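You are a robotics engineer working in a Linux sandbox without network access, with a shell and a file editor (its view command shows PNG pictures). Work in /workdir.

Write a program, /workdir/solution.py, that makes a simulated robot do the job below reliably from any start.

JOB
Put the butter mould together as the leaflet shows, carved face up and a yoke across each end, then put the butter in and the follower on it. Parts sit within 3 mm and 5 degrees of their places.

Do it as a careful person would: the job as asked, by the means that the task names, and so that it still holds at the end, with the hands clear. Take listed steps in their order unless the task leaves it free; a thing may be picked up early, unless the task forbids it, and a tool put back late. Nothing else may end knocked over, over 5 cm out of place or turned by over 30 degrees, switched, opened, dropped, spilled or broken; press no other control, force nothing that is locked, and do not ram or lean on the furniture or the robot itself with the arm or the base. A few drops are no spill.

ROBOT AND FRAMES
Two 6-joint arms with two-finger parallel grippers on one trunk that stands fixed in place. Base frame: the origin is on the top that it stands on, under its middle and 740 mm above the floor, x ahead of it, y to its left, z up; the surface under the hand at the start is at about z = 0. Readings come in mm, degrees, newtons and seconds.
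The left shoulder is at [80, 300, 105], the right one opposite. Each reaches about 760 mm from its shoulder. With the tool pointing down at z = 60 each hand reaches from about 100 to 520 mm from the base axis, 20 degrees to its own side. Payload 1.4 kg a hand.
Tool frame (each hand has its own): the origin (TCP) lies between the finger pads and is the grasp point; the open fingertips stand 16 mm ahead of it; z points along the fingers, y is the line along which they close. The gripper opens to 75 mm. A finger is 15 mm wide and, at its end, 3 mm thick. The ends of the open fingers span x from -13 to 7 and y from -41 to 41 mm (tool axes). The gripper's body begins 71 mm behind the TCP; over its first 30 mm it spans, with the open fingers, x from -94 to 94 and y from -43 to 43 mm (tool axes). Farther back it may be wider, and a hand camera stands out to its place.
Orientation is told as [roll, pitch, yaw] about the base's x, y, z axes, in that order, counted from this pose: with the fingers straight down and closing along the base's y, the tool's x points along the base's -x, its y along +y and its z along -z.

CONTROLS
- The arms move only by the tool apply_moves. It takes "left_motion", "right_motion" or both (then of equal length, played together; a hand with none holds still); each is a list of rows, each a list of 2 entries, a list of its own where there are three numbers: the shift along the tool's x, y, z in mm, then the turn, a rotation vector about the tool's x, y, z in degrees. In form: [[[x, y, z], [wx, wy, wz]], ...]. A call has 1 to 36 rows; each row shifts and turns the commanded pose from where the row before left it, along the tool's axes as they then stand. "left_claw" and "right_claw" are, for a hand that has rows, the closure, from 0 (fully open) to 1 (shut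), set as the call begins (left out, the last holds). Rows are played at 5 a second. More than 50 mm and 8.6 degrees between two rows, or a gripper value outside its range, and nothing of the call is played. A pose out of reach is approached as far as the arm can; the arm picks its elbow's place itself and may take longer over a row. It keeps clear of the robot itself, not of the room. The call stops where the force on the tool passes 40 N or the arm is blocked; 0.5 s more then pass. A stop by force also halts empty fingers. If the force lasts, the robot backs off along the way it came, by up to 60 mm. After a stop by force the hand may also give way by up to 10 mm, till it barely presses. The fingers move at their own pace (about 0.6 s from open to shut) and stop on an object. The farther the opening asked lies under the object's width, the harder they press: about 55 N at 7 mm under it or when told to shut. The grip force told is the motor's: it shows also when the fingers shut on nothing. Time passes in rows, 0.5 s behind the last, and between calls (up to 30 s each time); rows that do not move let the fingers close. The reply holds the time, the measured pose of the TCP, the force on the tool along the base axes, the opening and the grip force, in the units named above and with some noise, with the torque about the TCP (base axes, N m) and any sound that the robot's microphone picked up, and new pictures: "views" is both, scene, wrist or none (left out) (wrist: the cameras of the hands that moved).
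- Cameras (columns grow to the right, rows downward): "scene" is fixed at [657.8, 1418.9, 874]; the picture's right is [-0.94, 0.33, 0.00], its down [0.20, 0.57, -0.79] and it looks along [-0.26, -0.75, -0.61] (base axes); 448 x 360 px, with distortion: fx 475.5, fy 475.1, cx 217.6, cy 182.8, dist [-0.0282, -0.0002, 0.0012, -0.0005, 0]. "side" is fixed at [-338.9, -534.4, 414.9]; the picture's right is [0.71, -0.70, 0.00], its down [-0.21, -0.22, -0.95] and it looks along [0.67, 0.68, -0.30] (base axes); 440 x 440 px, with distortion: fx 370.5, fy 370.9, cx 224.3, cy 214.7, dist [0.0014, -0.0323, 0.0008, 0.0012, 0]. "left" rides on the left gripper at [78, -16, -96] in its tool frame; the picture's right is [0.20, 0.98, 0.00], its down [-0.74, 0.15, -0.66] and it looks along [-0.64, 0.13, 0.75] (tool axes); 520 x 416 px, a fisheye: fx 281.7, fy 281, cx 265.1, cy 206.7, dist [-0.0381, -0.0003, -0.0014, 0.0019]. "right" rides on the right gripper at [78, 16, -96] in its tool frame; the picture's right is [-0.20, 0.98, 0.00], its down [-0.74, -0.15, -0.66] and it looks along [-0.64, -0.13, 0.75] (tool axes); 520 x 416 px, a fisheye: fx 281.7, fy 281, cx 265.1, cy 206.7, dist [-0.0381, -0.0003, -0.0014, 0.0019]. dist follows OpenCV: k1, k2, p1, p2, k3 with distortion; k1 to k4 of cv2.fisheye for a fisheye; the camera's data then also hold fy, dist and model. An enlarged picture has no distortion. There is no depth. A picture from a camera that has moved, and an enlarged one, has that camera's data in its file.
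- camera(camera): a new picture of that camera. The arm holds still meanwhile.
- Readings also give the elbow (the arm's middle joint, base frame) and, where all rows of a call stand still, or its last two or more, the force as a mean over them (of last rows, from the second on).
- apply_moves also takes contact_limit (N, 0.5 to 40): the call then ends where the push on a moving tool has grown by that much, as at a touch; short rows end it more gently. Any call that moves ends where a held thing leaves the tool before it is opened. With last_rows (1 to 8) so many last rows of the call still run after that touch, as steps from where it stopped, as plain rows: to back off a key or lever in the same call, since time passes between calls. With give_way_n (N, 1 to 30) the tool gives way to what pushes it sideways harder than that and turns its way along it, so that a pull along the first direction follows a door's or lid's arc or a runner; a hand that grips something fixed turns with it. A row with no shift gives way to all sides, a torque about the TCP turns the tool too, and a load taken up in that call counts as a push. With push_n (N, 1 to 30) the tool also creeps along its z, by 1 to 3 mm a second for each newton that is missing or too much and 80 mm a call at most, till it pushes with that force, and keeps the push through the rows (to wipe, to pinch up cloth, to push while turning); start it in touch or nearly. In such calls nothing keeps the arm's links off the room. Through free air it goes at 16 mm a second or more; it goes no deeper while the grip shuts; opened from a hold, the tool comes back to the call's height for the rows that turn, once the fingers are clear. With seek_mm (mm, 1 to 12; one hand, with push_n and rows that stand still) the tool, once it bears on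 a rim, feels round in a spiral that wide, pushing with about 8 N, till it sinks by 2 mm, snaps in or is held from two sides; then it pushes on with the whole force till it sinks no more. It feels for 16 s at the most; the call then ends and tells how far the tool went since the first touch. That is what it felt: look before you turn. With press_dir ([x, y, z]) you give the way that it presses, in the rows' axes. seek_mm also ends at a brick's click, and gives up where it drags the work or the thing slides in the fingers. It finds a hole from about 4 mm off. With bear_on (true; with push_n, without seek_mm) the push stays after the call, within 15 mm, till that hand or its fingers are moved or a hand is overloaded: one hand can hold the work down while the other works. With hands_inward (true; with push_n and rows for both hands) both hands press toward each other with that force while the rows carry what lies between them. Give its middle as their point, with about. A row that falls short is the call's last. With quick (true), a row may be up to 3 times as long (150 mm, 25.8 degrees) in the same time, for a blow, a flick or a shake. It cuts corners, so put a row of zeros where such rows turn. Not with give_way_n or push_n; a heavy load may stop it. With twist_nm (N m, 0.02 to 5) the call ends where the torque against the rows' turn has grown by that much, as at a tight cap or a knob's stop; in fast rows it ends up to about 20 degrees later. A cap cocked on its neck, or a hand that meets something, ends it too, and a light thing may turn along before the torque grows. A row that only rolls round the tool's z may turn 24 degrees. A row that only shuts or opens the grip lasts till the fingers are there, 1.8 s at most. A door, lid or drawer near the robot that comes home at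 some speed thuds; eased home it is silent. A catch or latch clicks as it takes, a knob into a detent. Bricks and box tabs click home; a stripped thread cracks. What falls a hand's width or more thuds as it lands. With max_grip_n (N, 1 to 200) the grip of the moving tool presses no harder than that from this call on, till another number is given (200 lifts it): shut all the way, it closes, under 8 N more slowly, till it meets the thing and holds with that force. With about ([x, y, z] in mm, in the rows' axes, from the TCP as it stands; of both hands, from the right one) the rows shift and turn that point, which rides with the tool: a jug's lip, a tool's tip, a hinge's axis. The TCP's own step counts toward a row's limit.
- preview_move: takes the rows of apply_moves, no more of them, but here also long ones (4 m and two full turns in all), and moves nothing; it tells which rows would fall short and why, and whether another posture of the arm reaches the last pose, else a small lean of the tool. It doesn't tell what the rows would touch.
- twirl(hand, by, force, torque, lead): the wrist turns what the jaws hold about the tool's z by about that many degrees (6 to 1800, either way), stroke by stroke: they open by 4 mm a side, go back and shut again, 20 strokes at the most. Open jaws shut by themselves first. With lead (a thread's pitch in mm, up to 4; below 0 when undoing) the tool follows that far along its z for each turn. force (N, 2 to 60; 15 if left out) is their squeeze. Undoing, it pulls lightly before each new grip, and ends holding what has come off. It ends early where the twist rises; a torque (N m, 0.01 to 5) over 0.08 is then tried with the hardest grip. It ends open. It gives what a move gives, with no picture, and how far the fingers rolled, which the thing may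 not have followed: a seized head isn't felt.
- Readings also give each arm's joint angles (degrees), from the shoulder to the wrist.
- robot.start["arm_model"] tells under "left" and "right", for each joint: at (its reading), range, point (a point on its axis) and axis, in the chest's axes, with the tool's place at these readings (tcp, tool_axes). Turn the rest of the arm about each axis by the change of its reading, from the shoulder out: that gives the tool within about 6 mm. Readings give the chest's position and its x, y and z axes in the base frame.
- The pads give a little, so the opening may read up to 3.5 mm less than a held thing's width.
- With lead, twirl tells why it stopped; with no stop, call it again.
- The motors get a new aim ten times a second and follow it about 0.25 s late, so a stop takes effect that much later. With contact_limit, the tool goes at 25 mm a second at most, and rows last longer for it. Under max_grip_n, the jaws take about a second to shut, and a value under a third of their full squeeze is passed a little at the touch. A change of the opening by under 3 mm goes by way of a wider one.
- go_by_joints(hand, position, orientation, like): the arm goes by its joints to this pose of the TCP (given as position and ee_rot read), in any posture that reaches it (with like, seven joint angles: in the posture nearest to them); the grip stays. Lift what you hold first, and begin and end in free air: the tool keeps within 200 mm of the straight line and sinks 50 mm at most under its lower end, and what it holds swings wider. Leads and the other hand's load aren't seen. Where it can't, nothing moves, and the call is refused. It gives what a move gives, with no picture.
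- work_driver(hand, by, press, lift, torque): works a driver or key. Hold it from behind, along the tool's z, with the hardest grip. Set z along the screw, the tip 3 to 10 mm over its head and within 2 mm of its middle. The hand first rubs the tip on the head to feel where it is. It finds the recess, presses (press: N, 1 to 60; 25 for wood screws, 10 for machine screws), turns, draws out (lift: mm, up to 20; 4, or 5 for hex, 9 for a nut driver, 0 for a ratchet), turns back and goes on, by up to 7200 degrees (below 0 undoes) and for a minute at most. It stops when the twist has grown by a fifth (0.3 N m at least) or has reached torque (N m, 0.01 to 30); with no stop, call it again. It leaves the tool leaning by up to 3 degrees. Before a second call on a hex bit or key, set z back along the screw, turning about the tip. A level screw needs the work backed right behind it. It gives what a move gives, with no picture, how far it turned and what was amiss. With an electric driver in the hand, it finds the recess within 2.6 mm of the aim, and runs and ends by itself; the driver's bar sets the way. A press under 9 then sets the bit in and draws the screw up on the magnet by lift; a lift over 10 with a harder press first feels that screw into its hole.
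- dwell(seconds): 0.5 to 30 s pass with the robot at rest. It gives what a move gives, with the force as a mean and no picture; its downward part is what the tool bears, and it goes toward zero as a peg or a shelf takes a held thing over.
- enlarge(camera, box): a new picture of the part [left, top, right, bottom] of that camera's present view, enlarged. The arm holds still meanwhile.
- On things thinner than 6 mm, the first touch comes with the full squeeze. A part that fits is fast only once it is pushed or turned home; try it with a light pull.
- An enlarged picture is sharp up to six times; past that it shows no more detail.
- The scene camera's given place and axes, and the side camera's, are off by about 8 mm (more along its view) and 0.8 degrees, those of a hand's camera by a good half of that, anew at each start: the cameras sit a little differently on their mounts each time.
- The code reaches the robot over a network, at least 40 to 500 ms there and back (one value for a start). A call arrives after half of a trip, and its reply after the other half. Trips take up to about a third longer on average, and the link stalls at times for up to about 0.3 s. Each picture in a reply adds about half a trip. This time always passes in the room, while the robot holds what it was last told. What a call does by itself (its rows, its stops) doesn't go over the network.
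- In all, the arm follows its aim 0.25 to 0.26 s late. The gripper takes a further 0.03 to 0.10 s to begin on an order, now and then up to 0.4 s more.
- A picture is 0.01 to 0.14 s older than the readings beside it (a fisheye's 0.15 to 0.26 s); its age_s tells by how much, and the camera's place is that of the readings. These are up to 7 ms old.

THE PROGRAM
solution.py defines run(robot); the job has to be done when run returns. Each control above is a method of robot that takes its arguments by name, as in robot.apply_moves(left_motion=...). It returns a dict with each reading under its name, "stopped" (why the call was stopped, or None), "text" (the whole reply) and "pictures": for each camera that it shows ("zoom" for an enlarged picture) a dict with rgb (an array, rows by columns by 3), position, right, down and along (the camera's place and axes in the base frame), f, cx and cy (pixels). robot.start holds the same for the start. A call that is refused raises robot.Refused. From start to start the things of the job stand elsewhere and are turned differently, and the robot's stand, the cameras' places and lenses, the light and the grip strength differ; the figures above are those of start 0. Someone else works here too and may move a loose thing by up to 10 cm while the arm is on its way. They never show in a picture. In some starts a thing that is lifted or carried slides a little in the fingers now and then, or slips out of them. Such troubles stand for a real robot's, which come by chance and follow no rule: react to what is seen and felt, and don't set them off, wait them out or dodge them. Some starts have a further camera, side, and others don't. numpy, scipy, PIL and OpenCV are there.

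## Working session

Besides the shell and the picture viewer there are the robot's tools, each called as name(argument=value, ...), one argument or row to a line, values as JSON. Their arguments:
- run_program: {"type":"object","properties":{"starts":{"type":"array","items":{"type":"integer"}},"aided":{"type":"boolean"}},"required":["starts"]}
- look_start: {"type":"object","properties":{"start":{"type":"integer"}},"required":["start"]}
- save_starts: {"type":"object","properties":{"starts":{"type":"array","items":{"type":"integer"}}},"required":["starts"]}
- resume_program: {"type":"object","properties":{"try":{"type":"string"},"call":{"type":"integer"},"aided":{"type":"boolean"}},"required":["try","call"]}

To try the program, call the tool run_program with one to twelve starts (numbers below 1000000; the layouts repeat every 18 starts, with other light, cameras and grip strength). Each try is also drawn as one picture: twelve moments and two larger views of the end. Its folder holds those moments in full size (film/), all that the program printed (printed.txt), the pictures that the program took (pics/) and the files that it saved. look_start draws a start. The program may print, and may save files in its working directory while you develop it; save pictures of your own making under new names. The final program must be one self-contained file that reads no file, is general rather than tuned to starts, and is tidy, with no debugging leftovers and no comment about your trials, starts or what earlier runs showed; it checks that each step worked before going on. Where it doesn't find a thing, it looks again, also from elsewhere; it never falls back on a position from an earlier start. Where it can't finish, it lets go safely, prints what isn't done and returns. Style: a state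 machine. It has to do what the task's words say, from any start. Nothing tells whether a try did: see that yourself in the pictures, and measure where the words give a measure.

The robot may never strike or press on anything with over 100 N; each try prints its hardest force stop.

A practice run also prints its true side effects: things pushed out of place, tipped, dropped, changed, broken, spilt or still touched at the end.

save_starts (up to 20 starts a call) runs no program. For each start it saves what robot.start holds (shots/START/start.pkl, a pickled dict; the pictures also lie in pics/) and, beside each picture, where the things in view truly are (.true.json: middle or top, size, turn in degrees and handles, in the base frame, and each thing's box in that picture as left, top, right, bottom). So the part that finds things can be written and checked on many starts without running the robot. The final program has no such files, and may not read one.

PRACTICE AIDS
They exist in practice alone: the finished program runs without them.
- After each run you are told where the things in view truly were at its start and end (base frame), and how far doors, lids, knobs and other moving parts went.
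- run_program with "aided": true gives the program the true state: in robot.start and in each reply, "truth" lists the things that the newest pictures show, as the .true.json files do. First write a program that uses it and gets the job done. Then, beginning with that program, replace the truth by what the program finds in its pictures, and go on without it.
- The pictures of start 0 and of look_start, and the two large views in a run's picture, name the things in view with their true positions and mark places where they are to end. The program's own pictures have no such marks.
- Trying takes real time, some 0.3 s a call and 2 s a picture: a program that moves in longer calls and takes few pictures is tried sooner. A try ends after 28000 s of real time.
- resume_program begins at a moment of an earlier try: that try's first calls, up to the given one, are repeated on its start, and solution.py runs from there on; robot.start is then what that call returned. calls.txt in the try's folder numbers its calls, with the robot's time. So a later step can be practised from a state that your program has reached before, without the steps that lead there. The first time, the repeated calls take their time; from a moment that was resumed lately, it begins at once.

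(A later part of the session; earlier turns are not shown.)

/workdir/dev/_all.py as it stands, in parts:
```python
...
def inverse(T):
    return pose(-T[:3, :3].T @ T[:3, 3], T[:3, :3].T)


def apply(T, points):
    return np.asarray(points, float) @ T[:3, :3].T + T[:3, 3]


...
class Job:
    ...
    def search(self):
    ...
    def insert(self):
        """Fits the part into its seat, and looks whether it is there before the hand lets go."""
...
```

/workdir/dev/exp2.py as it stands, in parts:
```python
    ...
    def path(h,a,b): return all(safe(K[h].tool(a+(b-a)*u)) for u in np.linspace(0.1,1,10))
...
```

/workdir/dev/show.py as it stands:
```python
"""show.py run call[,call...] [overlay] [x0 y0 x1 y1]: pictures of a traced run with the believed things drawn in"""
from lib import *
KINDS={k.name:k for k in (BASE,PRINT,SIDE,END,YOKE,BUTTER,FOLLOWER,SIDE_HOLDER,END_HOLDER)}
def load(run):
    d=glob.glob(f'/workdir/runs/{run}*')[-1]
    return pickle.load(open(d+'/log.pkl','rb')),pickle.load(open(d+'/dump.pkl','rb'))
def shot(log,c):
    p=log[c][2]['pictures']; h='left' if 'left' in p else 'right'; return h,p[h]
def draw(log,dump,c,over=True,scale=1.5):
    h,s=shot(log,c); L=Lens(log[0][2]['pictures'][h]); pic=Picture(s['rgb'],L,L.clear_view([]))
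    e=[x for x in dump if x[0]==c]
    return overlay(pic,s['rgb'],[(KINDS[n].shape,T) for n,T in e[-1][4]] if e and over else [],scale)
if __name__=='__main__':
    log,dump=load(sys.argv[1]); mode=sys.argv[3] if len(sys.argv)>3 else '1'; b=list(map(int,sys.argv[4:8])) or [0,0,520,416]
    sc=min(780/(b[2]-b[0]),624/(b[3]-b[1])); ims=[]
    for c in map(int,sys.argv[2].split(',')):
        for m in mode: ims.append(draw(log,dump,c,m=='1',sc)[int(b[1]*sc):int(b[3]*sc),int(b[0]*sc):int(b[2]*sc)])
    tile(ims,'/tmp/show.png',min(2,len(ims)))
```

View /tmp/show.png

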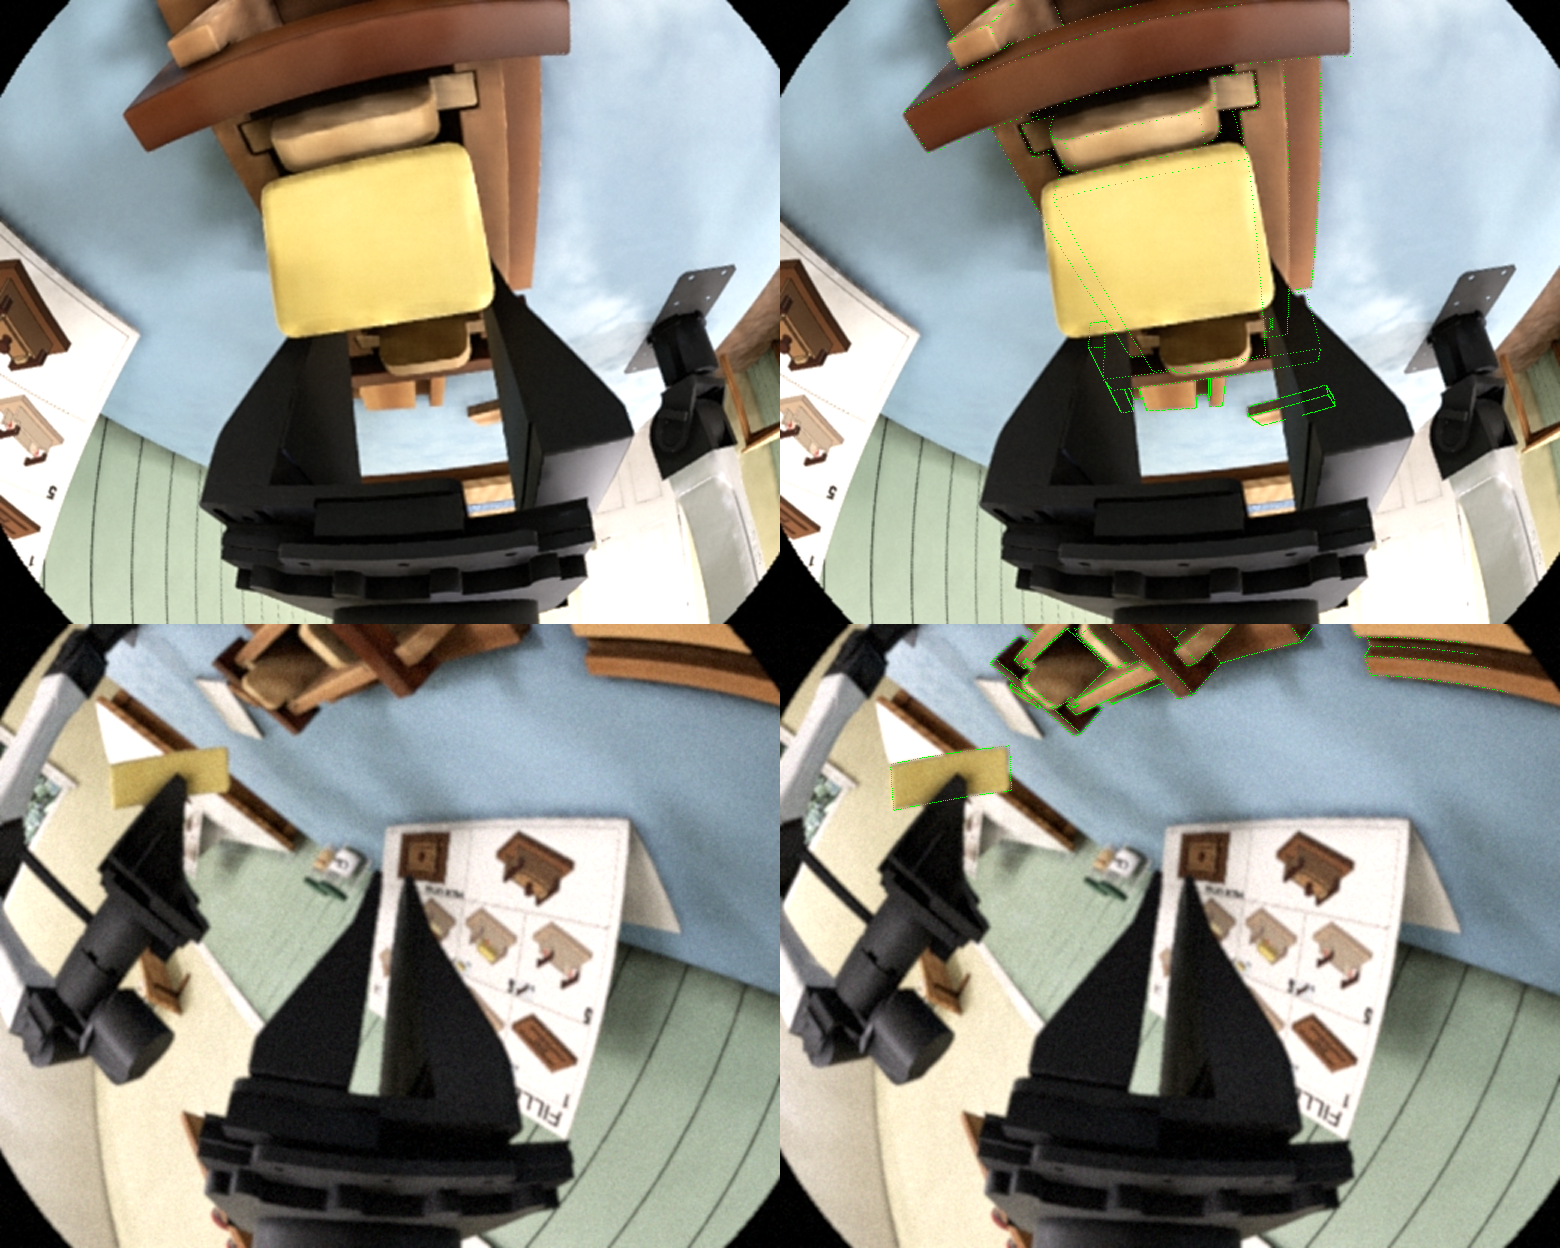

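```bash
cd /workdir; sed -n '/^\[224 /,/^\[241 /p;/^\[256 /,/^\[274 /p' runs/025_start410/trace.txt | cut -c1-130; grep -n "plan butter" runs/025_start410/trace.txt; grep -h "plan butter" runs/025_start4*/trace.txt | cut -c1-90; cd dev;  timeout 200 python3 show.py 025_start410 225,257 01 100 20 420 300
```

```text
[224 506s]   track base True s1.3 q0.88 [ 0.7 -1.3 -0.5 -0.2  0.3  0.1]
[224 506s]   track butter True s2.3 q0.81 [0.8 1.9 1.2 0.2 0.1 0.3]
[224 506s] == INSERT butter
[225 508s]   track base True s2.7 q0.83 [ 1.3  1.4  0.6 -0.2  0.3 -0.1]
[225 508s]   track butter True s0.8 q0.80 [ 0.1  0.2  0.4  0.1 -0.   0.2] q0.80 [0.1 0.2 0.4 0.1 0.  0.2]
[226 513s]    settle want [-1.5 -1.5 68. ] got [ 0.2  0.8 66.1] [ 3.6  3.6 -0.2] F [-0.3 -0.2 -1.1]
[227 514s]    glide want [-1.5 -1.5 55.5] got [-0.4 -0.7 55.7] [ 3.8  3.7 -0.1] F [-2.2 -1.6  0.2]
[228 516s]    glide want [ 1.2 -2.1 55.5] got [ 2.2 -2.2 55.7] [ 4.2  4.2 -0.1] F [-1.9 -0.9  0.3]
[229 518s]    glide want [ 1.2 -2.1 55.5] got [ 3.1 -0.9 57.6] [ 4.2 -0.1 -0.1] F [ 2.9  1.1 -1.6]
[230 520s]    glide want [-1.7 -2.6 40.5] got [-1.2 -1.9 42.4] [ 4.4 -0.3 -0.1] F [-0.7  0.9 -0.1]
[231 521s]    glide want [-0.7 -0.2 40.5] got [-0.7 -1.1 41. ] [ 4.5  0.  -0.1] F [-2.2 -1.7 -0.1]
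[232 522s]    glide want [-0.2  1.1 40.5] got [ 0.2 -0.4 41.3] [ 4.5 -0.1 -0.1] F [-2.8 -2.6 -0.5]
[233 523s]    glide want [-0.4  1.8 40.5] got [-0.   0.8 40.9] [4.5 0.  0. ] F [-2.  -0.8  0.8]
[234 525s]    glide want [-0.4  1.8 40.5] got [-0.6  1.9 42.5] [ 0.3  0.3 -0.1] F [ 2.1  1.1 -3.5]
[235 526s]    glide want [ 0.1  0.7 40.5] got [ 0.2  2.3 42.5] [ 0.   0.3 -0.1] F [ 1.1  1.5 -1.8]
[236 527s]    glide want [-0.1 -0.6 40.5] got [ 0.7  1.  42.7] [-0.1  0.3 -0.2] F [ 2.3  2.2 -3.1]
[237 528s]    glide want [-0.1 -0.9 38.5] got [ 0.3 -0.  39.9] [-0.2  0.3  0.3] F [ 1.5  1.  -0.3]
[238 529s]    glide want [-0.1 -0.6 35.6] got [-0.6  0.4 36.2] [-0.2  0.6  0.4] F [-2.6 -1.4  0.3]
[239 530s]    glide want [ 0.3 -0.6 29.5] got [-1.   0.2 30.1] [-0.2  0.7  0.3] F [-2.2 -1.8  0.5]
[240 532s]    glide want [ 0.6 -0.4 23.5] got [-0.4 -0.3 23.9] [-0.2  0.8  0.3] F [-2.7 -1.3 -0.6]
[241 533s]    glide want [-0.4 -0.3 23.9] got [-0.6 -0.2 23.8] [-0.1  0.8  0.3] F [-1.6  0.7 -0.3]
[256 581s]   track base True s1.0 q0.93 [-0.3 -0.  -0.5 -0.6 -0.1 -0. ]
[256 581s]   track butter True s1.0 q0.57 [ 0.4 -1.3 -0.1 -0.6 -0.   1.4] q0.66 [ 0.5  2.9  4.2  4.1 -4.8  4.1]
[256 581s] == INSERT butter
[257 584s]   track base True s1.7 q0.81 [ 0.1  0.6  0.3 -0.4  0.2 -0.2]
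[257 584s]   track butter True s1.3 q0.78 [-0.1  0.4  0.3  0.7  0.2 -0.5] q0.78 [-0.2  0.5  0.4  0.8  0.2 -0.5]
[258 588s]    settle want [-1.5 -1.5 68. ] got [-5.4 -1.5 69.8] [ 3.6  4.4 -0.5] F [ 0.6  0.8 -2. ]
[259 590s]    glide want [-1.5 -1.5 55.5] got [-1.3 -1.9 57. ] [ 4.1  3.9 -0.2] F [-0.5 -0.9 -0.7]
[260 591s]    glide want [ 2.  -1.5 55.5] got [ 0.9 -2.4 56.1] [ 4.3  4.1 -0.4] F [-1.9 -1.6 -0.4]
[261 592s]    glide want [ 2.8 -0.6 55.5] got [ 0.8 -1.7 56.5] [ 4.4  4.3 -0.3] F [-1.8 -1.5 -0.6]
[262 593s]    glide want [ 3.7 -0.4 55.5] got [ 1.2 -2.3 56.3] [ 4.4  4.3 -0.4] F [-1.6 -1.3  0.1]
[263 595s]    glide want [ 4.2  0.4 55.5] got [ 2.7 -0.4 56.8] [ 4.4  0.1 -0. ] F [ 1.1  0.9 -3.1]
[264 597s]    glide want [ 1.7 -0.5 40.5] got [-1.7 -2.8 44.3] [ 4.7  0.6 -0. ] F [0.6 1.3 2.4]
[265 599s]    glide want [ 3.   2.6 40.5] got [-2.9 -2.3 44.2] [ 5.4  1.1 -0. ] F [-1.5 -1.   2.4]
[266 600s]    glide want [ 5.3  4.7 40.5] got [-0.7 -0.2 43.7] [ 5.2  1.2 -0. ] F [-1.6 -1.3  1.1]
[267 602s]    glide want [ 5.3  4.7 40.5] got [ 1.6  2.6 43.9] [0.5 1.  0. ] F [ 1.1  1.3 -1.6]
[268 603s]    glide want [ 4.   3.1 40.5] got [ 1.3  2.3 43.8] [0.1 0.7 0.2] F [ 1.8  1.1 -2.2]
[269 604s]    glide want [ 3.   1.5 40.5] got [ 0.8  2.  43.7] [-0.   0.7  0.2] F [ 1.7  1.9 -1.9]
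[270 605s]    glide want [ 2.5 -0.1 38.5] got [-1.2 -0.1 41.8] [-0.3  0.7  0.2] F [-0.7  0.5 -0.1]
[271 606s]    glide want [ 1.7 -0.1 37.7] got [-2.9  0.6 41. ] [-0.2  0.9  0.4] F [-1.   0.4  0.3]
[272 607s]    glide want [ 2.1 -0.4 30.6] got [-3.4 -0.8 33.4] [-0.1  1.2  0.3] F [-0.6  0.1  0.3]
[273 609s]    glide want [ 2.4  0.  23.5] got [-4.1 -0.7 25.7] [0.  1.4 0.3] F [-0.2  0.3 -0.3]
[274 610s]    glide want [-4.1 -0.7 25.7] got [-5.1 -1.5 26.6] [-0.1  1.3  0.4] F [ 1.1  1.8 -2.6]
329:[217 479s] plan butter right x 0 lean 14 seat 0 cost 1.6 [ 368.7 -380.3    4. ]
376:[250 565s] plan butter right x 0 lean 28 seat 0 cost 3.0 [ 403.  -241.8    0.7]
451:[286 656s] plan butter right x 0 lean 14 seat 0 cost 1.6 [ 403.3 -161.5    0. ]
502:[322 751s] plan butter left x 0 lean 14 seat 0 cost 1.3 [427.2 117.6   0.5]
[403 765s] plan butter left x 0 lean 7 seat 0 cost 1.4 [201.1 -94.7  10.4]
[341 475s] plan butter right x 0 lean 0 seat 0 cost 0.5 [ 146.5 -498.     8.9]
[302 529s] plan butter left x 0 lean 7 seat 0 cost 0.9 [156.  -92.5  -1.9]
[221 467s] plan butter left x 0 lean 14 seat 0 cost 1.9 [ 265.9 -192.4    9.9]
[230 557s] plan butter right x 0 lean 14 seat 0 cost 1.7 [ 381.7 -267.7   -2.1]
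[263 642s] plan butter left x 0 lean 14 seat 0 cost 1.3 [418.6  32.2   0.7]
[279 491s] plan butter right x 0 lean 7 seat 0 cost 0.8 [ 236.8 -470.2    1.7]
[281 563s] plan butter right x 0 lean 28 seat 0 cost 3.6 [ 207.2 -260.3   -5.9]
[455 666s] plan butter right x 0 lean 14 seat 0 cost 1.3 [ 132.8 -482.5    4.1]
[291 663s] plan butter right x 0 lean 35 seat 0 cost 4.1 [ 456.1 -223.2   -1.2]
[217 479s] plan butter right x 0 lean 14 seat 0 cost 1.6 [ 368.7 -380.3    4. ]
[250 565s] plan butter right x 0 lean 28 seat 0 cost 3.0 [ 403.  -241.8    0.7]
[286 656s] plan butter right x 0 lean 14 seat 0 cost 1.6 [ 403.3 -161.5    0. ]
[322 751s] plan butter left x 0 lean 14 seat 0 cost 1.3 [427.2 117.6   0.5]
[295 654s] plan butter right x 0 lean 21 seat None cost 16.4 [ 176.3 -396.4    3.2]
[310 686s] plan butter right x 0 lean 14 seat 0 cost 1.3 [ 370.  -287.8   -2. ]
```

View /tmp/show.png

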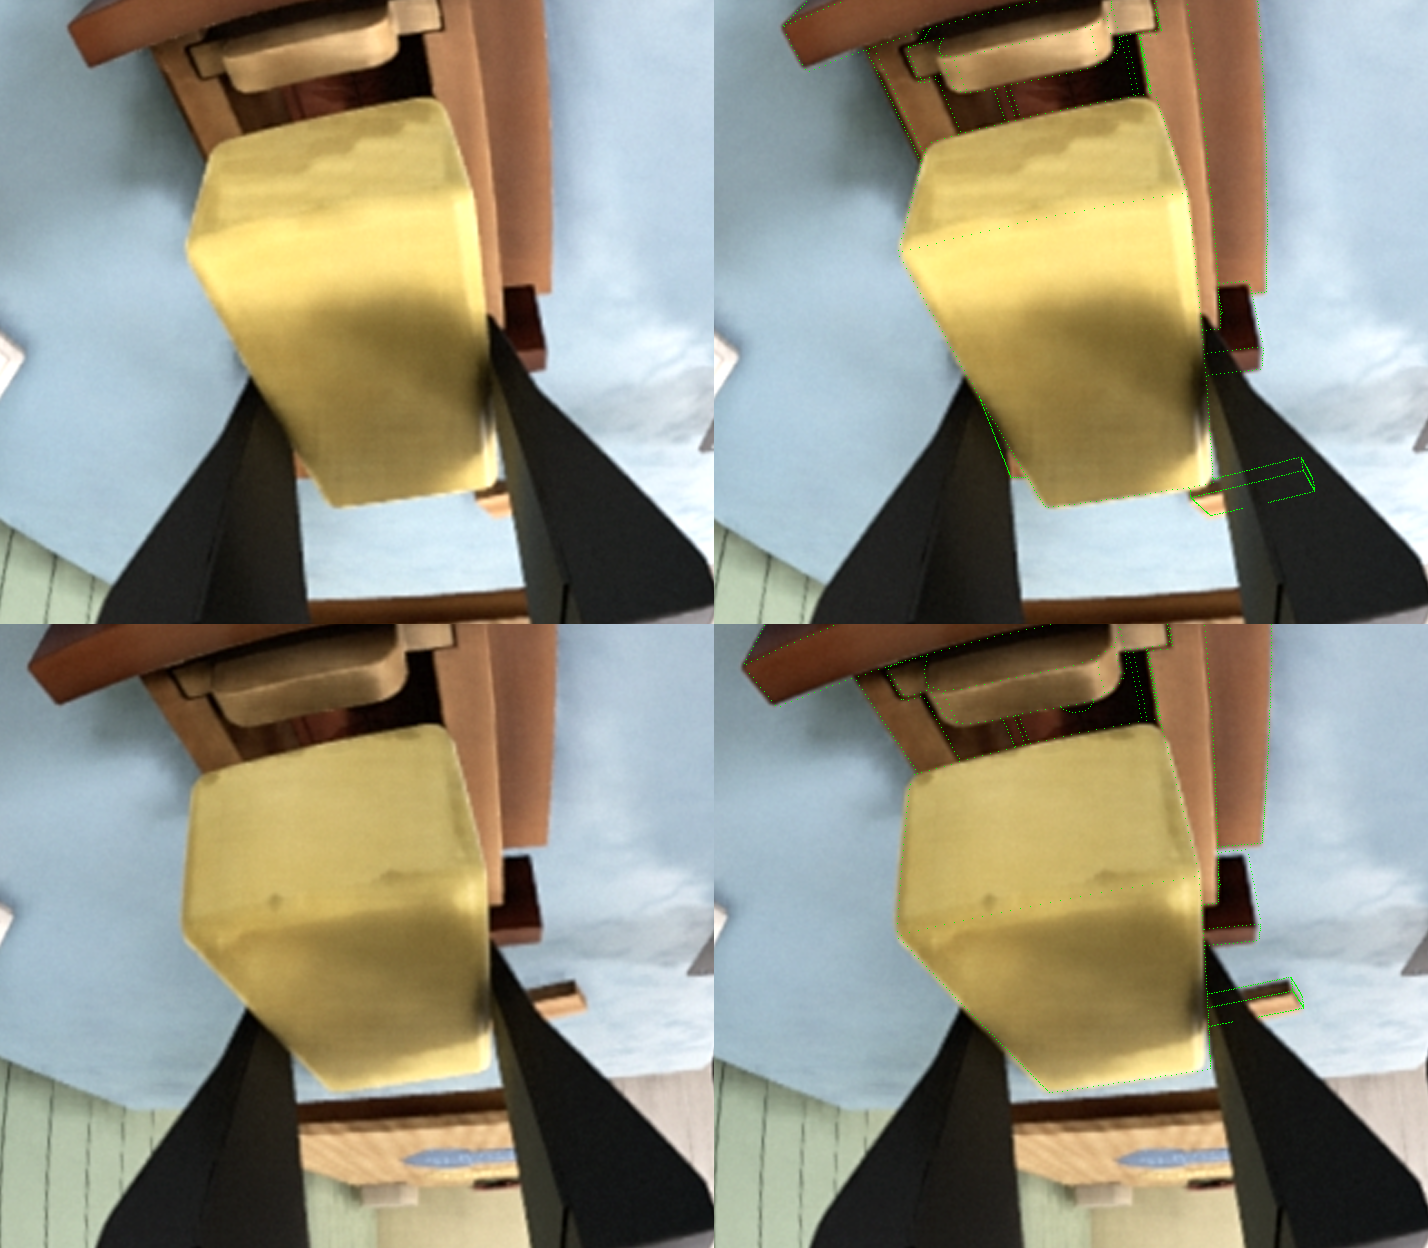

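```bash
cd /workdir/dev; cat > /tmp/q.py <<'E'
import sys; sys.path.insert(0,'/workdir/dev')
from show import *
import re
for s in range(400,412):
    tr=open(f'/workdir/runs/025_start{s}/trace.txt').read().split('\n')
    log,dump=load(f'025_start{s}')
    for i,l in enumerate(tr):
        if '== INSERT butter' in l:
            c=int(l[1:].split()[0])+1
            e=[x for x in dump if x[0]==c]
            if not e: continue
            d=dict(e[-1][4]); B=inverse(d['base']); bu=B@d['butter']
            ends=apply(bu,np.array([[48,0,0],[-48,0,0.]])); cam=B[:3,3]
            low=ends[ends[:,2].argmin()]
            g=[re.search(r'got \[(.*?)\]',x)[1].split() for x in tr[i:i+12] if 'got [' in x]
            bad=any('!!' in x for x in tr[i:i+26])
            print(s,c,e[-1][1],'lead near' if low[0]*cam[0]>0 else 'lead far ','FAIL' if bad else 'ok  ',[(x[0],x[2]) for x in g[:7]])
E
timeout 300 python3 /tmp/q.py
```

```text
400 412 left lead near ok   [('-2.6', '67.5'), ('-1.', '54.5'), ('0.8', '53.6'), ('1.4', '53.9'), ('1.5', '53.6'), ('2.4', '53.3'), ('1.4', '40.6')]
401 349 right lead near FAIL [('-2.9', '68.8'), ('-1.4', '56.'), ('2.5', '54.8'), ('1.1', '55.'), ('2.2', '55.4'), ('3.3', '55.8'), ('0.5', '40.1')]
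401 372 right lead far  ok   [('-4.', '67.8'), ('-2.', '56.8'), ('1.', '55.4'), ('2.8', '55.4'), ('1.5', '55.6'), ('0.5', '55.4'), ('0.7', '39.2')]
402 312 left lead far  ok   [('0.', '67.3'), ('-2.5', '56.6'), ('2.5', '55.6'), ('3.3', '55.5'), ('-0.1', '40.5'), ('0.9', '40.4'), ('0.1', '40.5')]
403 228 left lead near ok   [('0.6', '68.8'), ('-1.4', '56.6'), ('0.6', '55.6'), ('0.5', '55.9'), ('0.9', '55.7'), ('1.3', '55.6'), ('0.', '39.4')]
404 237 right lead near FAIL [('0.2', '65.6'), ('-2.3', '56.6'), ('2.1', '55.9'), ('3.1', '56.3'), ('-0.2', '42.8'), ('-0.9', '42.1'), ('-1.2', '42.')]
404 271 left lead near ok   [('-1.2', '68.7'), ('0.', '54.7'), ('0.2', '54.2'), ('0.5', '54.3'), ('0.7', '54.7'), ('1.', '54.3'), ('1.2', '39.4')]
405 287 right lead far  ok   [('0.7', '66.'), ('-0.7', '56.'), ('1.9', '54.5'), ('3.3', '55.8'), ('-0.1', '41.3'), ('0.6', '39.6'), ('0.9', '41.1')]
406 290 right lead near ok   [('-0.5', '68.4'), ('0.1', '53.1'), ('0.2', '52.6'), ('0.7', '53.5'), ('1.', '53.8'), ('1.1', '55.8'), ('1.5', '38.5')]
407 464 right lead near ok   [('-0.7', '68.2'), ('-1.', '54.7'), ('0.7', '54.7'), ('0.5', '54.6'), ('0.9', '54.8'), ('1.8', '55.'), ('0.5', '37.5')]
409 299 right lead near ok   [('0.5', '66.'), ('0.6', '55.6'), ('1.5', '54.4'), ('1.7', '55.3'), ('0.6', '55.6'), ('0.4', '39.7'), ('-0.1', '39.6')]
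410 225 right lead near FAIL [('0.2', '66.1'), ('-0.4', '55.7'), ('2.2', '55.7'), ('3.1', '57.6'), ('-1.2', '42.4'), ('-0.7', '41.'), ('0.2', '41.3')]
410 257 right lead near FAIL [('-5.4', '69.8'), ('-1.3', '57.'), ('0.9', '56.1'), ('0.8', '56.5'), ('1.2', '56.3'), ('2.7', '56.8'), ('-1.7', '44.3')]
410 294 right lead near FAIL [('-0.3', '67.5'), ('-0.6', '54.4'), ('-0.2', '53.7'), ('-0.1', '54.1'), ('0.', '53.7'), ('1.', '55.1'), ('-3.2', '38.9')]
410 330 left lead near ok   [('-0.6', '66.5'), ('-0.2', '56.2'), ('1.4', '55.4'), ('0.3', '54.9'), ('1.3', '55.1'), ('2.3', '55.5'), ('-1.1', '38.3')]
411 317 right lead near ok   [('-1.9', '66.9'), ('-0.5', '55.6'), ('1.7', '54.1'), ('0.9', '54.2'), ('1.5', '53.6'), ('3.3', '55.6'), ('0.5', '39.6')]
```

```bash
cd /workdir; cat /tmp/ed.py; sed -n '/^class Planner/,/def to_table/p' src/h_plan.py | head -190; grep -n "BITE" src/*.py dev/trace.py dev/mock2.py
```

```text
def sub(f,a,b):
    f='/workdir/'+f; s=open(f).read(); assert s.count(a)==1,(f,a,s.count(a)); open(f,'w').write(s.replace(a,b))
def between(f,a,b,new):
    f='/workdir/'+f; s=open(f).read(); i=s.index(a); j=s.index(b,i) if b else len(s); open(f,'w').write(s[:i]+new+s[j:])
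class Planner:
    """Finds grips and ways that keep clear of the things, the leaflet and the robot's stand."""

    def __init__(self, scene):
        self.scene = scene
        self.failures = []      # plans that have not worked
        self.answers = {}       # what the robot has told about poses close to its body

    def stand_gap(self, points):
        return min(gap_to_post(MAST, 45, points),
                   *(gap_to_post(arm.kinematics.foot + 25 * Z, 58, points) for arm in self.scene.arms))

    def body_gap(self, arm, joints, load):
        """A cautious guess of the room between the stand and the arm with its load, given in the tool's axes."""
        return min(self.stand_gap(apply(arm.tool_at(joints), load)), gap_to_post(MAST, 75, arm.limbs(joints)))

    def mutual_gap(self, arm, joints, load, theirs):
        """The room between the arm with its load and the other one at their joints."""
        other = self.scene.other(arm)
        points, limbs, their_limbs = apply(arm.tool_at(joints), load), arm.limbs(joints), other.limbs(theirs)
        solids = hand_solids(other.opening, other.tool_at(theirs))
        solids += [(other.held.shape, other.tool_at(theirs) @ other.held.local)] if other.held else []
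        return min(gap_to(solids, points), gap_to(solids, limbs, 90) - 40, cdist(points[::5], their_limbs).min() - 45,
                   cdist(limbs, their_limbs).min() - 90)

    def crowding(self, arm, T, opening, solids, least):
        """A cost of the hand standing at this pose; infinite where it has less than the least room."""
        hand = hand_points(opening)
        points = apply(T, hand)
        gap = min(gap_to(solids, points), points[:, 2].min() + 3.5, self.scene.table.gap(points),
                  self.stand_gap(apply(T, finger_points(opening))))
        tight = 15 - self.body_gap(arm, arm.solve(T)[0], hand)
        if gap < least or tight > 55:
            return np.inf
        key = arm, T.round(1).tobytes()
        if tight > -35 and key not in self.answers:
            self.answers[key] = arm.cramp(T)
        return max(least + 4 - gap, 0) / 2 + max(tight, 0) / 20 + self.answers.get(key, 0)

    def reaching(self, plan, start, solids):
        """A cost of reaching for the part that lies at the start. Sets the plan's opening: narrower where there is no room."""
        for spare, cost in ((26, 0), (12, 3)):
            plan.opening = min(plan.width + spare, WIDEST)
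            cost += self.crowding(plan.arm, start @ plan.grip, plan.opening, solids, 3)
            if cost < np.inf and gap_to([(plan.part.shape, inverse(plan.grip))], hand_points(plan.opening)) > 1:
                return cost + 3 * (plan.opening < plan.width + 6)
        return np.inf

    def regret(self, arm, part, grips):
        """A cost of the grips that are like those that have failed."""
        return sum(3 * (np.abs(grips - failed.grip)[:, :3, :3].max((1, 2)) < 0.2)
                   for failed in self.failures if failed.arm is arm and failed.part is part)

    @staticmethod
    def ascent(arm, joints, load):
        """Postures from this one straight up to where the arm can travel. The fingers lean outward where they have to."""
        postures = [joints]
        for _ in range(40):
            T = arm.tool_at(joints)
            missing = CRUISE + 6 - apply(T, load)[:, 2].min()
            if missing < 0.5:
                break
            higher, room = arm.solve(raised(T, min(missing, 10)))
            if room < 4:
                higher, room = arm.solve(pose(T[:3, 3], rot(-3 * DEG * arm.kinematics.chain(joints)[2][1]) @ T[:3, :3]))
            joints = higher if room > min(arm.solve(T)[1], 4) - 0.1 else joints - (0, 1.5, 0, 0, 0, 0)
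            postures.append(joints)
        return postures

    def aloft(self, arm, joints, load):
        return self.ascent(arm, joints, load)[-1]

    def way(self, arm, goal, load, start=None, theirs=None):
        """Joint waypoints up, across and down to the goal, past the other arm at their joints; None if there is no clear way."""
        ends = np.array([self.aloft(arm, joints, load) for joints in (arm.joints if start is None else start, goal)])

        def gaps(joints):
            T = arm.tool_at(joints)
            points = apply(T, load)
            return np.array([points[:, 2].min() - CRUISE + 10, 5 * arm.solve(T)[1], self.scene.table.gap(points),
                             50 if theirs is None else self.mutual_gap(arm, joints, load, theirs) - 4, self.body_gap(arm, joints, load)])

        least = np.minimum(6, np.minimum(*map(gaps, ends)) - 2)
        hubs = hub(ends)
        detours = [[], *[[ends.mean(0) + share * (hubs - ends).mean(0)] for share in (0.3, 0.6, 1)], (ends + hubs) / 2, hubs,
                   *[[arm.solve(backed(arm.tool_at(ends[0]), back))[0]] for back in (40, 80)]]
        tight = []
        for detour in detours:
            path = [ends[0], *detour, ends[1]]
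            spare = np.min([gaps(joints) for a, b in zip(path, path[1:])
                            for joints in np.linspace(a, b, 3 + int(np.abs(b - a).max() / 8))[1:]], axis=0) - least
            if spare.min() > 0:
                return [*path, goal]
            if spare[:-1].min() > -4 and spare[-1] > -30:
                tight.append((spare[-1], [*path, goal]))
        return max(tight, key=lambda entry: entry[0])[1] if tight else None

    @staticmethod
    def grips(kind):
        """Tool poses in the part's axes, leaning about the line along which the fingers close, and their costs."""
        choices = list(itertools.product(kind.holds, kind.headings, range(-56, 57, 7)))
        poses = [flat(x, 0, z, heading) @ turn(Y, lean) @ pose(rotation=DOWN) @ pose((0, 0, -PAD)) for (x, z), heading, lean in choices]
        return np.array(poses), np.array([(lean / 22) ** 2 + (x / 26) ** 2 + abs(np.sin(heading * DEG)) / 2
                                          for (x, _), heading, lean in choices])

    @staticmethod
    def spare_grips(kind):
        """Tool poses in the part's axes that come from any side, their widths and their costs."""
        grips = []
        for axis, width, places in kind.spare_holds:
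            for place, across, angle in itertools.product(places, (axis, -axis), range(0, 360, 10)):
                along, offset = rot(axis * angle * DEG) @ np.roll(axis, 1), place - kind.shape.middle
                T = pose(place - PAD * along, np.column_stack([np.cross(across, along), across, along]))
                grips.append((T, width, offset @ offset / 45 ** 2 - 0.15 * np.clip(offset @ along, -5, 5)))
        return map(np.array, zip(*grips))

    @staticmethod
    def strain(arm, tools, height, lenient=False):
        """A cost of going from these poses up by the height; infinite beyond the arm's reach."""
        room = np.minimum(arm.solve(tools)[1], arm.solve(raised(tools, height))[1])
        return np.where(room > (-1 if lenient else 1.5), (np.maximum(14 - room, 0) / 5) ** 2, np.inf)

    def blindness(self, arm, tools):
        """A cost of the base being out of the camera's sight from these poses."""
        cameras, points = tools @ arm.camera.local, apply(self.scene.base.pose(), BASE.shape.points[::25])
        pixels = arm.lens.project((points - cameras[:, None, :3, 3]) @ cameras[:, :3, :3])
        return 25 * np.maximum(0.45 - np.all((pixels > 5) & (pixels < arm.lens.size), axis=2).mean(1), 0)

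    def best(self, part, start, goals, arms):
        """The cheapest plan that takes the part to one of the (seat, goal) pairs, if any. Without a start it is in the hand."""
        kind, held = part.kind, start is None
        grips, costs = (inverse(part.local)[None], np.zeros(1)) if held else self.grips(kind)
        others, options = self.scene.solids(without=[part]), []
        for arm in arms:
            taking = costs if held else costs + self.strain(arm, start @ grips, 32) + self.regret(arm, part, grips)
            for seat, goal in goals:
                end = goal if seat is None else raised(self.scene.base.pose() @ goal, kind.drop)
                total = taking + self.strain(arm, end @ grips, 32 if seat is None else kind.leads[0].rim - kind.drop + HOVER, held)
                if seat is not None:
                    entries = [self.scene.base.pose() @ goal @ kind.waiting(corner) for corner in kind.corners(goal)]
                    total += 5 * np.all([self.strain(arm, entry @ grips, 4) == np.inf for entry in entries], axis=0)
                    total += self.blindness(arm, entries[0] @ grips)
                options += [(Plan(arm, part, grips[i], kind.width, total[i], seat, goal), end) for i in np.flatnonzero(total < np.inf)]
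        best, least = None, np.inf
        for plan, end in sorted(options, key=lambda option: option[0].cost)[:200]:
            if plan.cost < least:
                plan.cost += self.crowding(plan.arm, end @ plan.grip, kind.width, others, -1.5 if held else 0.8)
            if plan.cost < least and not held:
                plan.cost += self.reaching(plan, start, others)
            if plan.cost < least:
                best, least = plan, plan.cost
        return best

    def free_spots(self, part):
        """Poses on the bare table for the part, the nearest to its way to the mould first."""
        scene = self.scene
        others, middle = scene.solids(without=[part]), (part.pose()[:2, 3] + scene.base.pose()[:2, 3]) / 2
        spots = [flat(*place, 0, RANDOM.uniform(0, 360)) for place in RANDOM.uniform((150, -450), (440, 600), (400, 2))]
        spots.sort(key=lambda spot: np.linalg.norm(spot[:2, 3] - middle))
        return (spot for spot in spots if self.stand_gap(spot[None, :3, 3]) > 130 and scene.table.bare(spot[:3, 3], 45)
                and gap_to(others, apply(spot, part.shape.points[::4])) > 28)

    def to_table(self, arm, upright):
src/j_job.py:5:BITE = 3.5      # how far below the rim the leading corner is led, so that the part bears lightly on the rim
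src/j_job.py:86:        first, second = along.rim - BITE, across.rim - BITE
```

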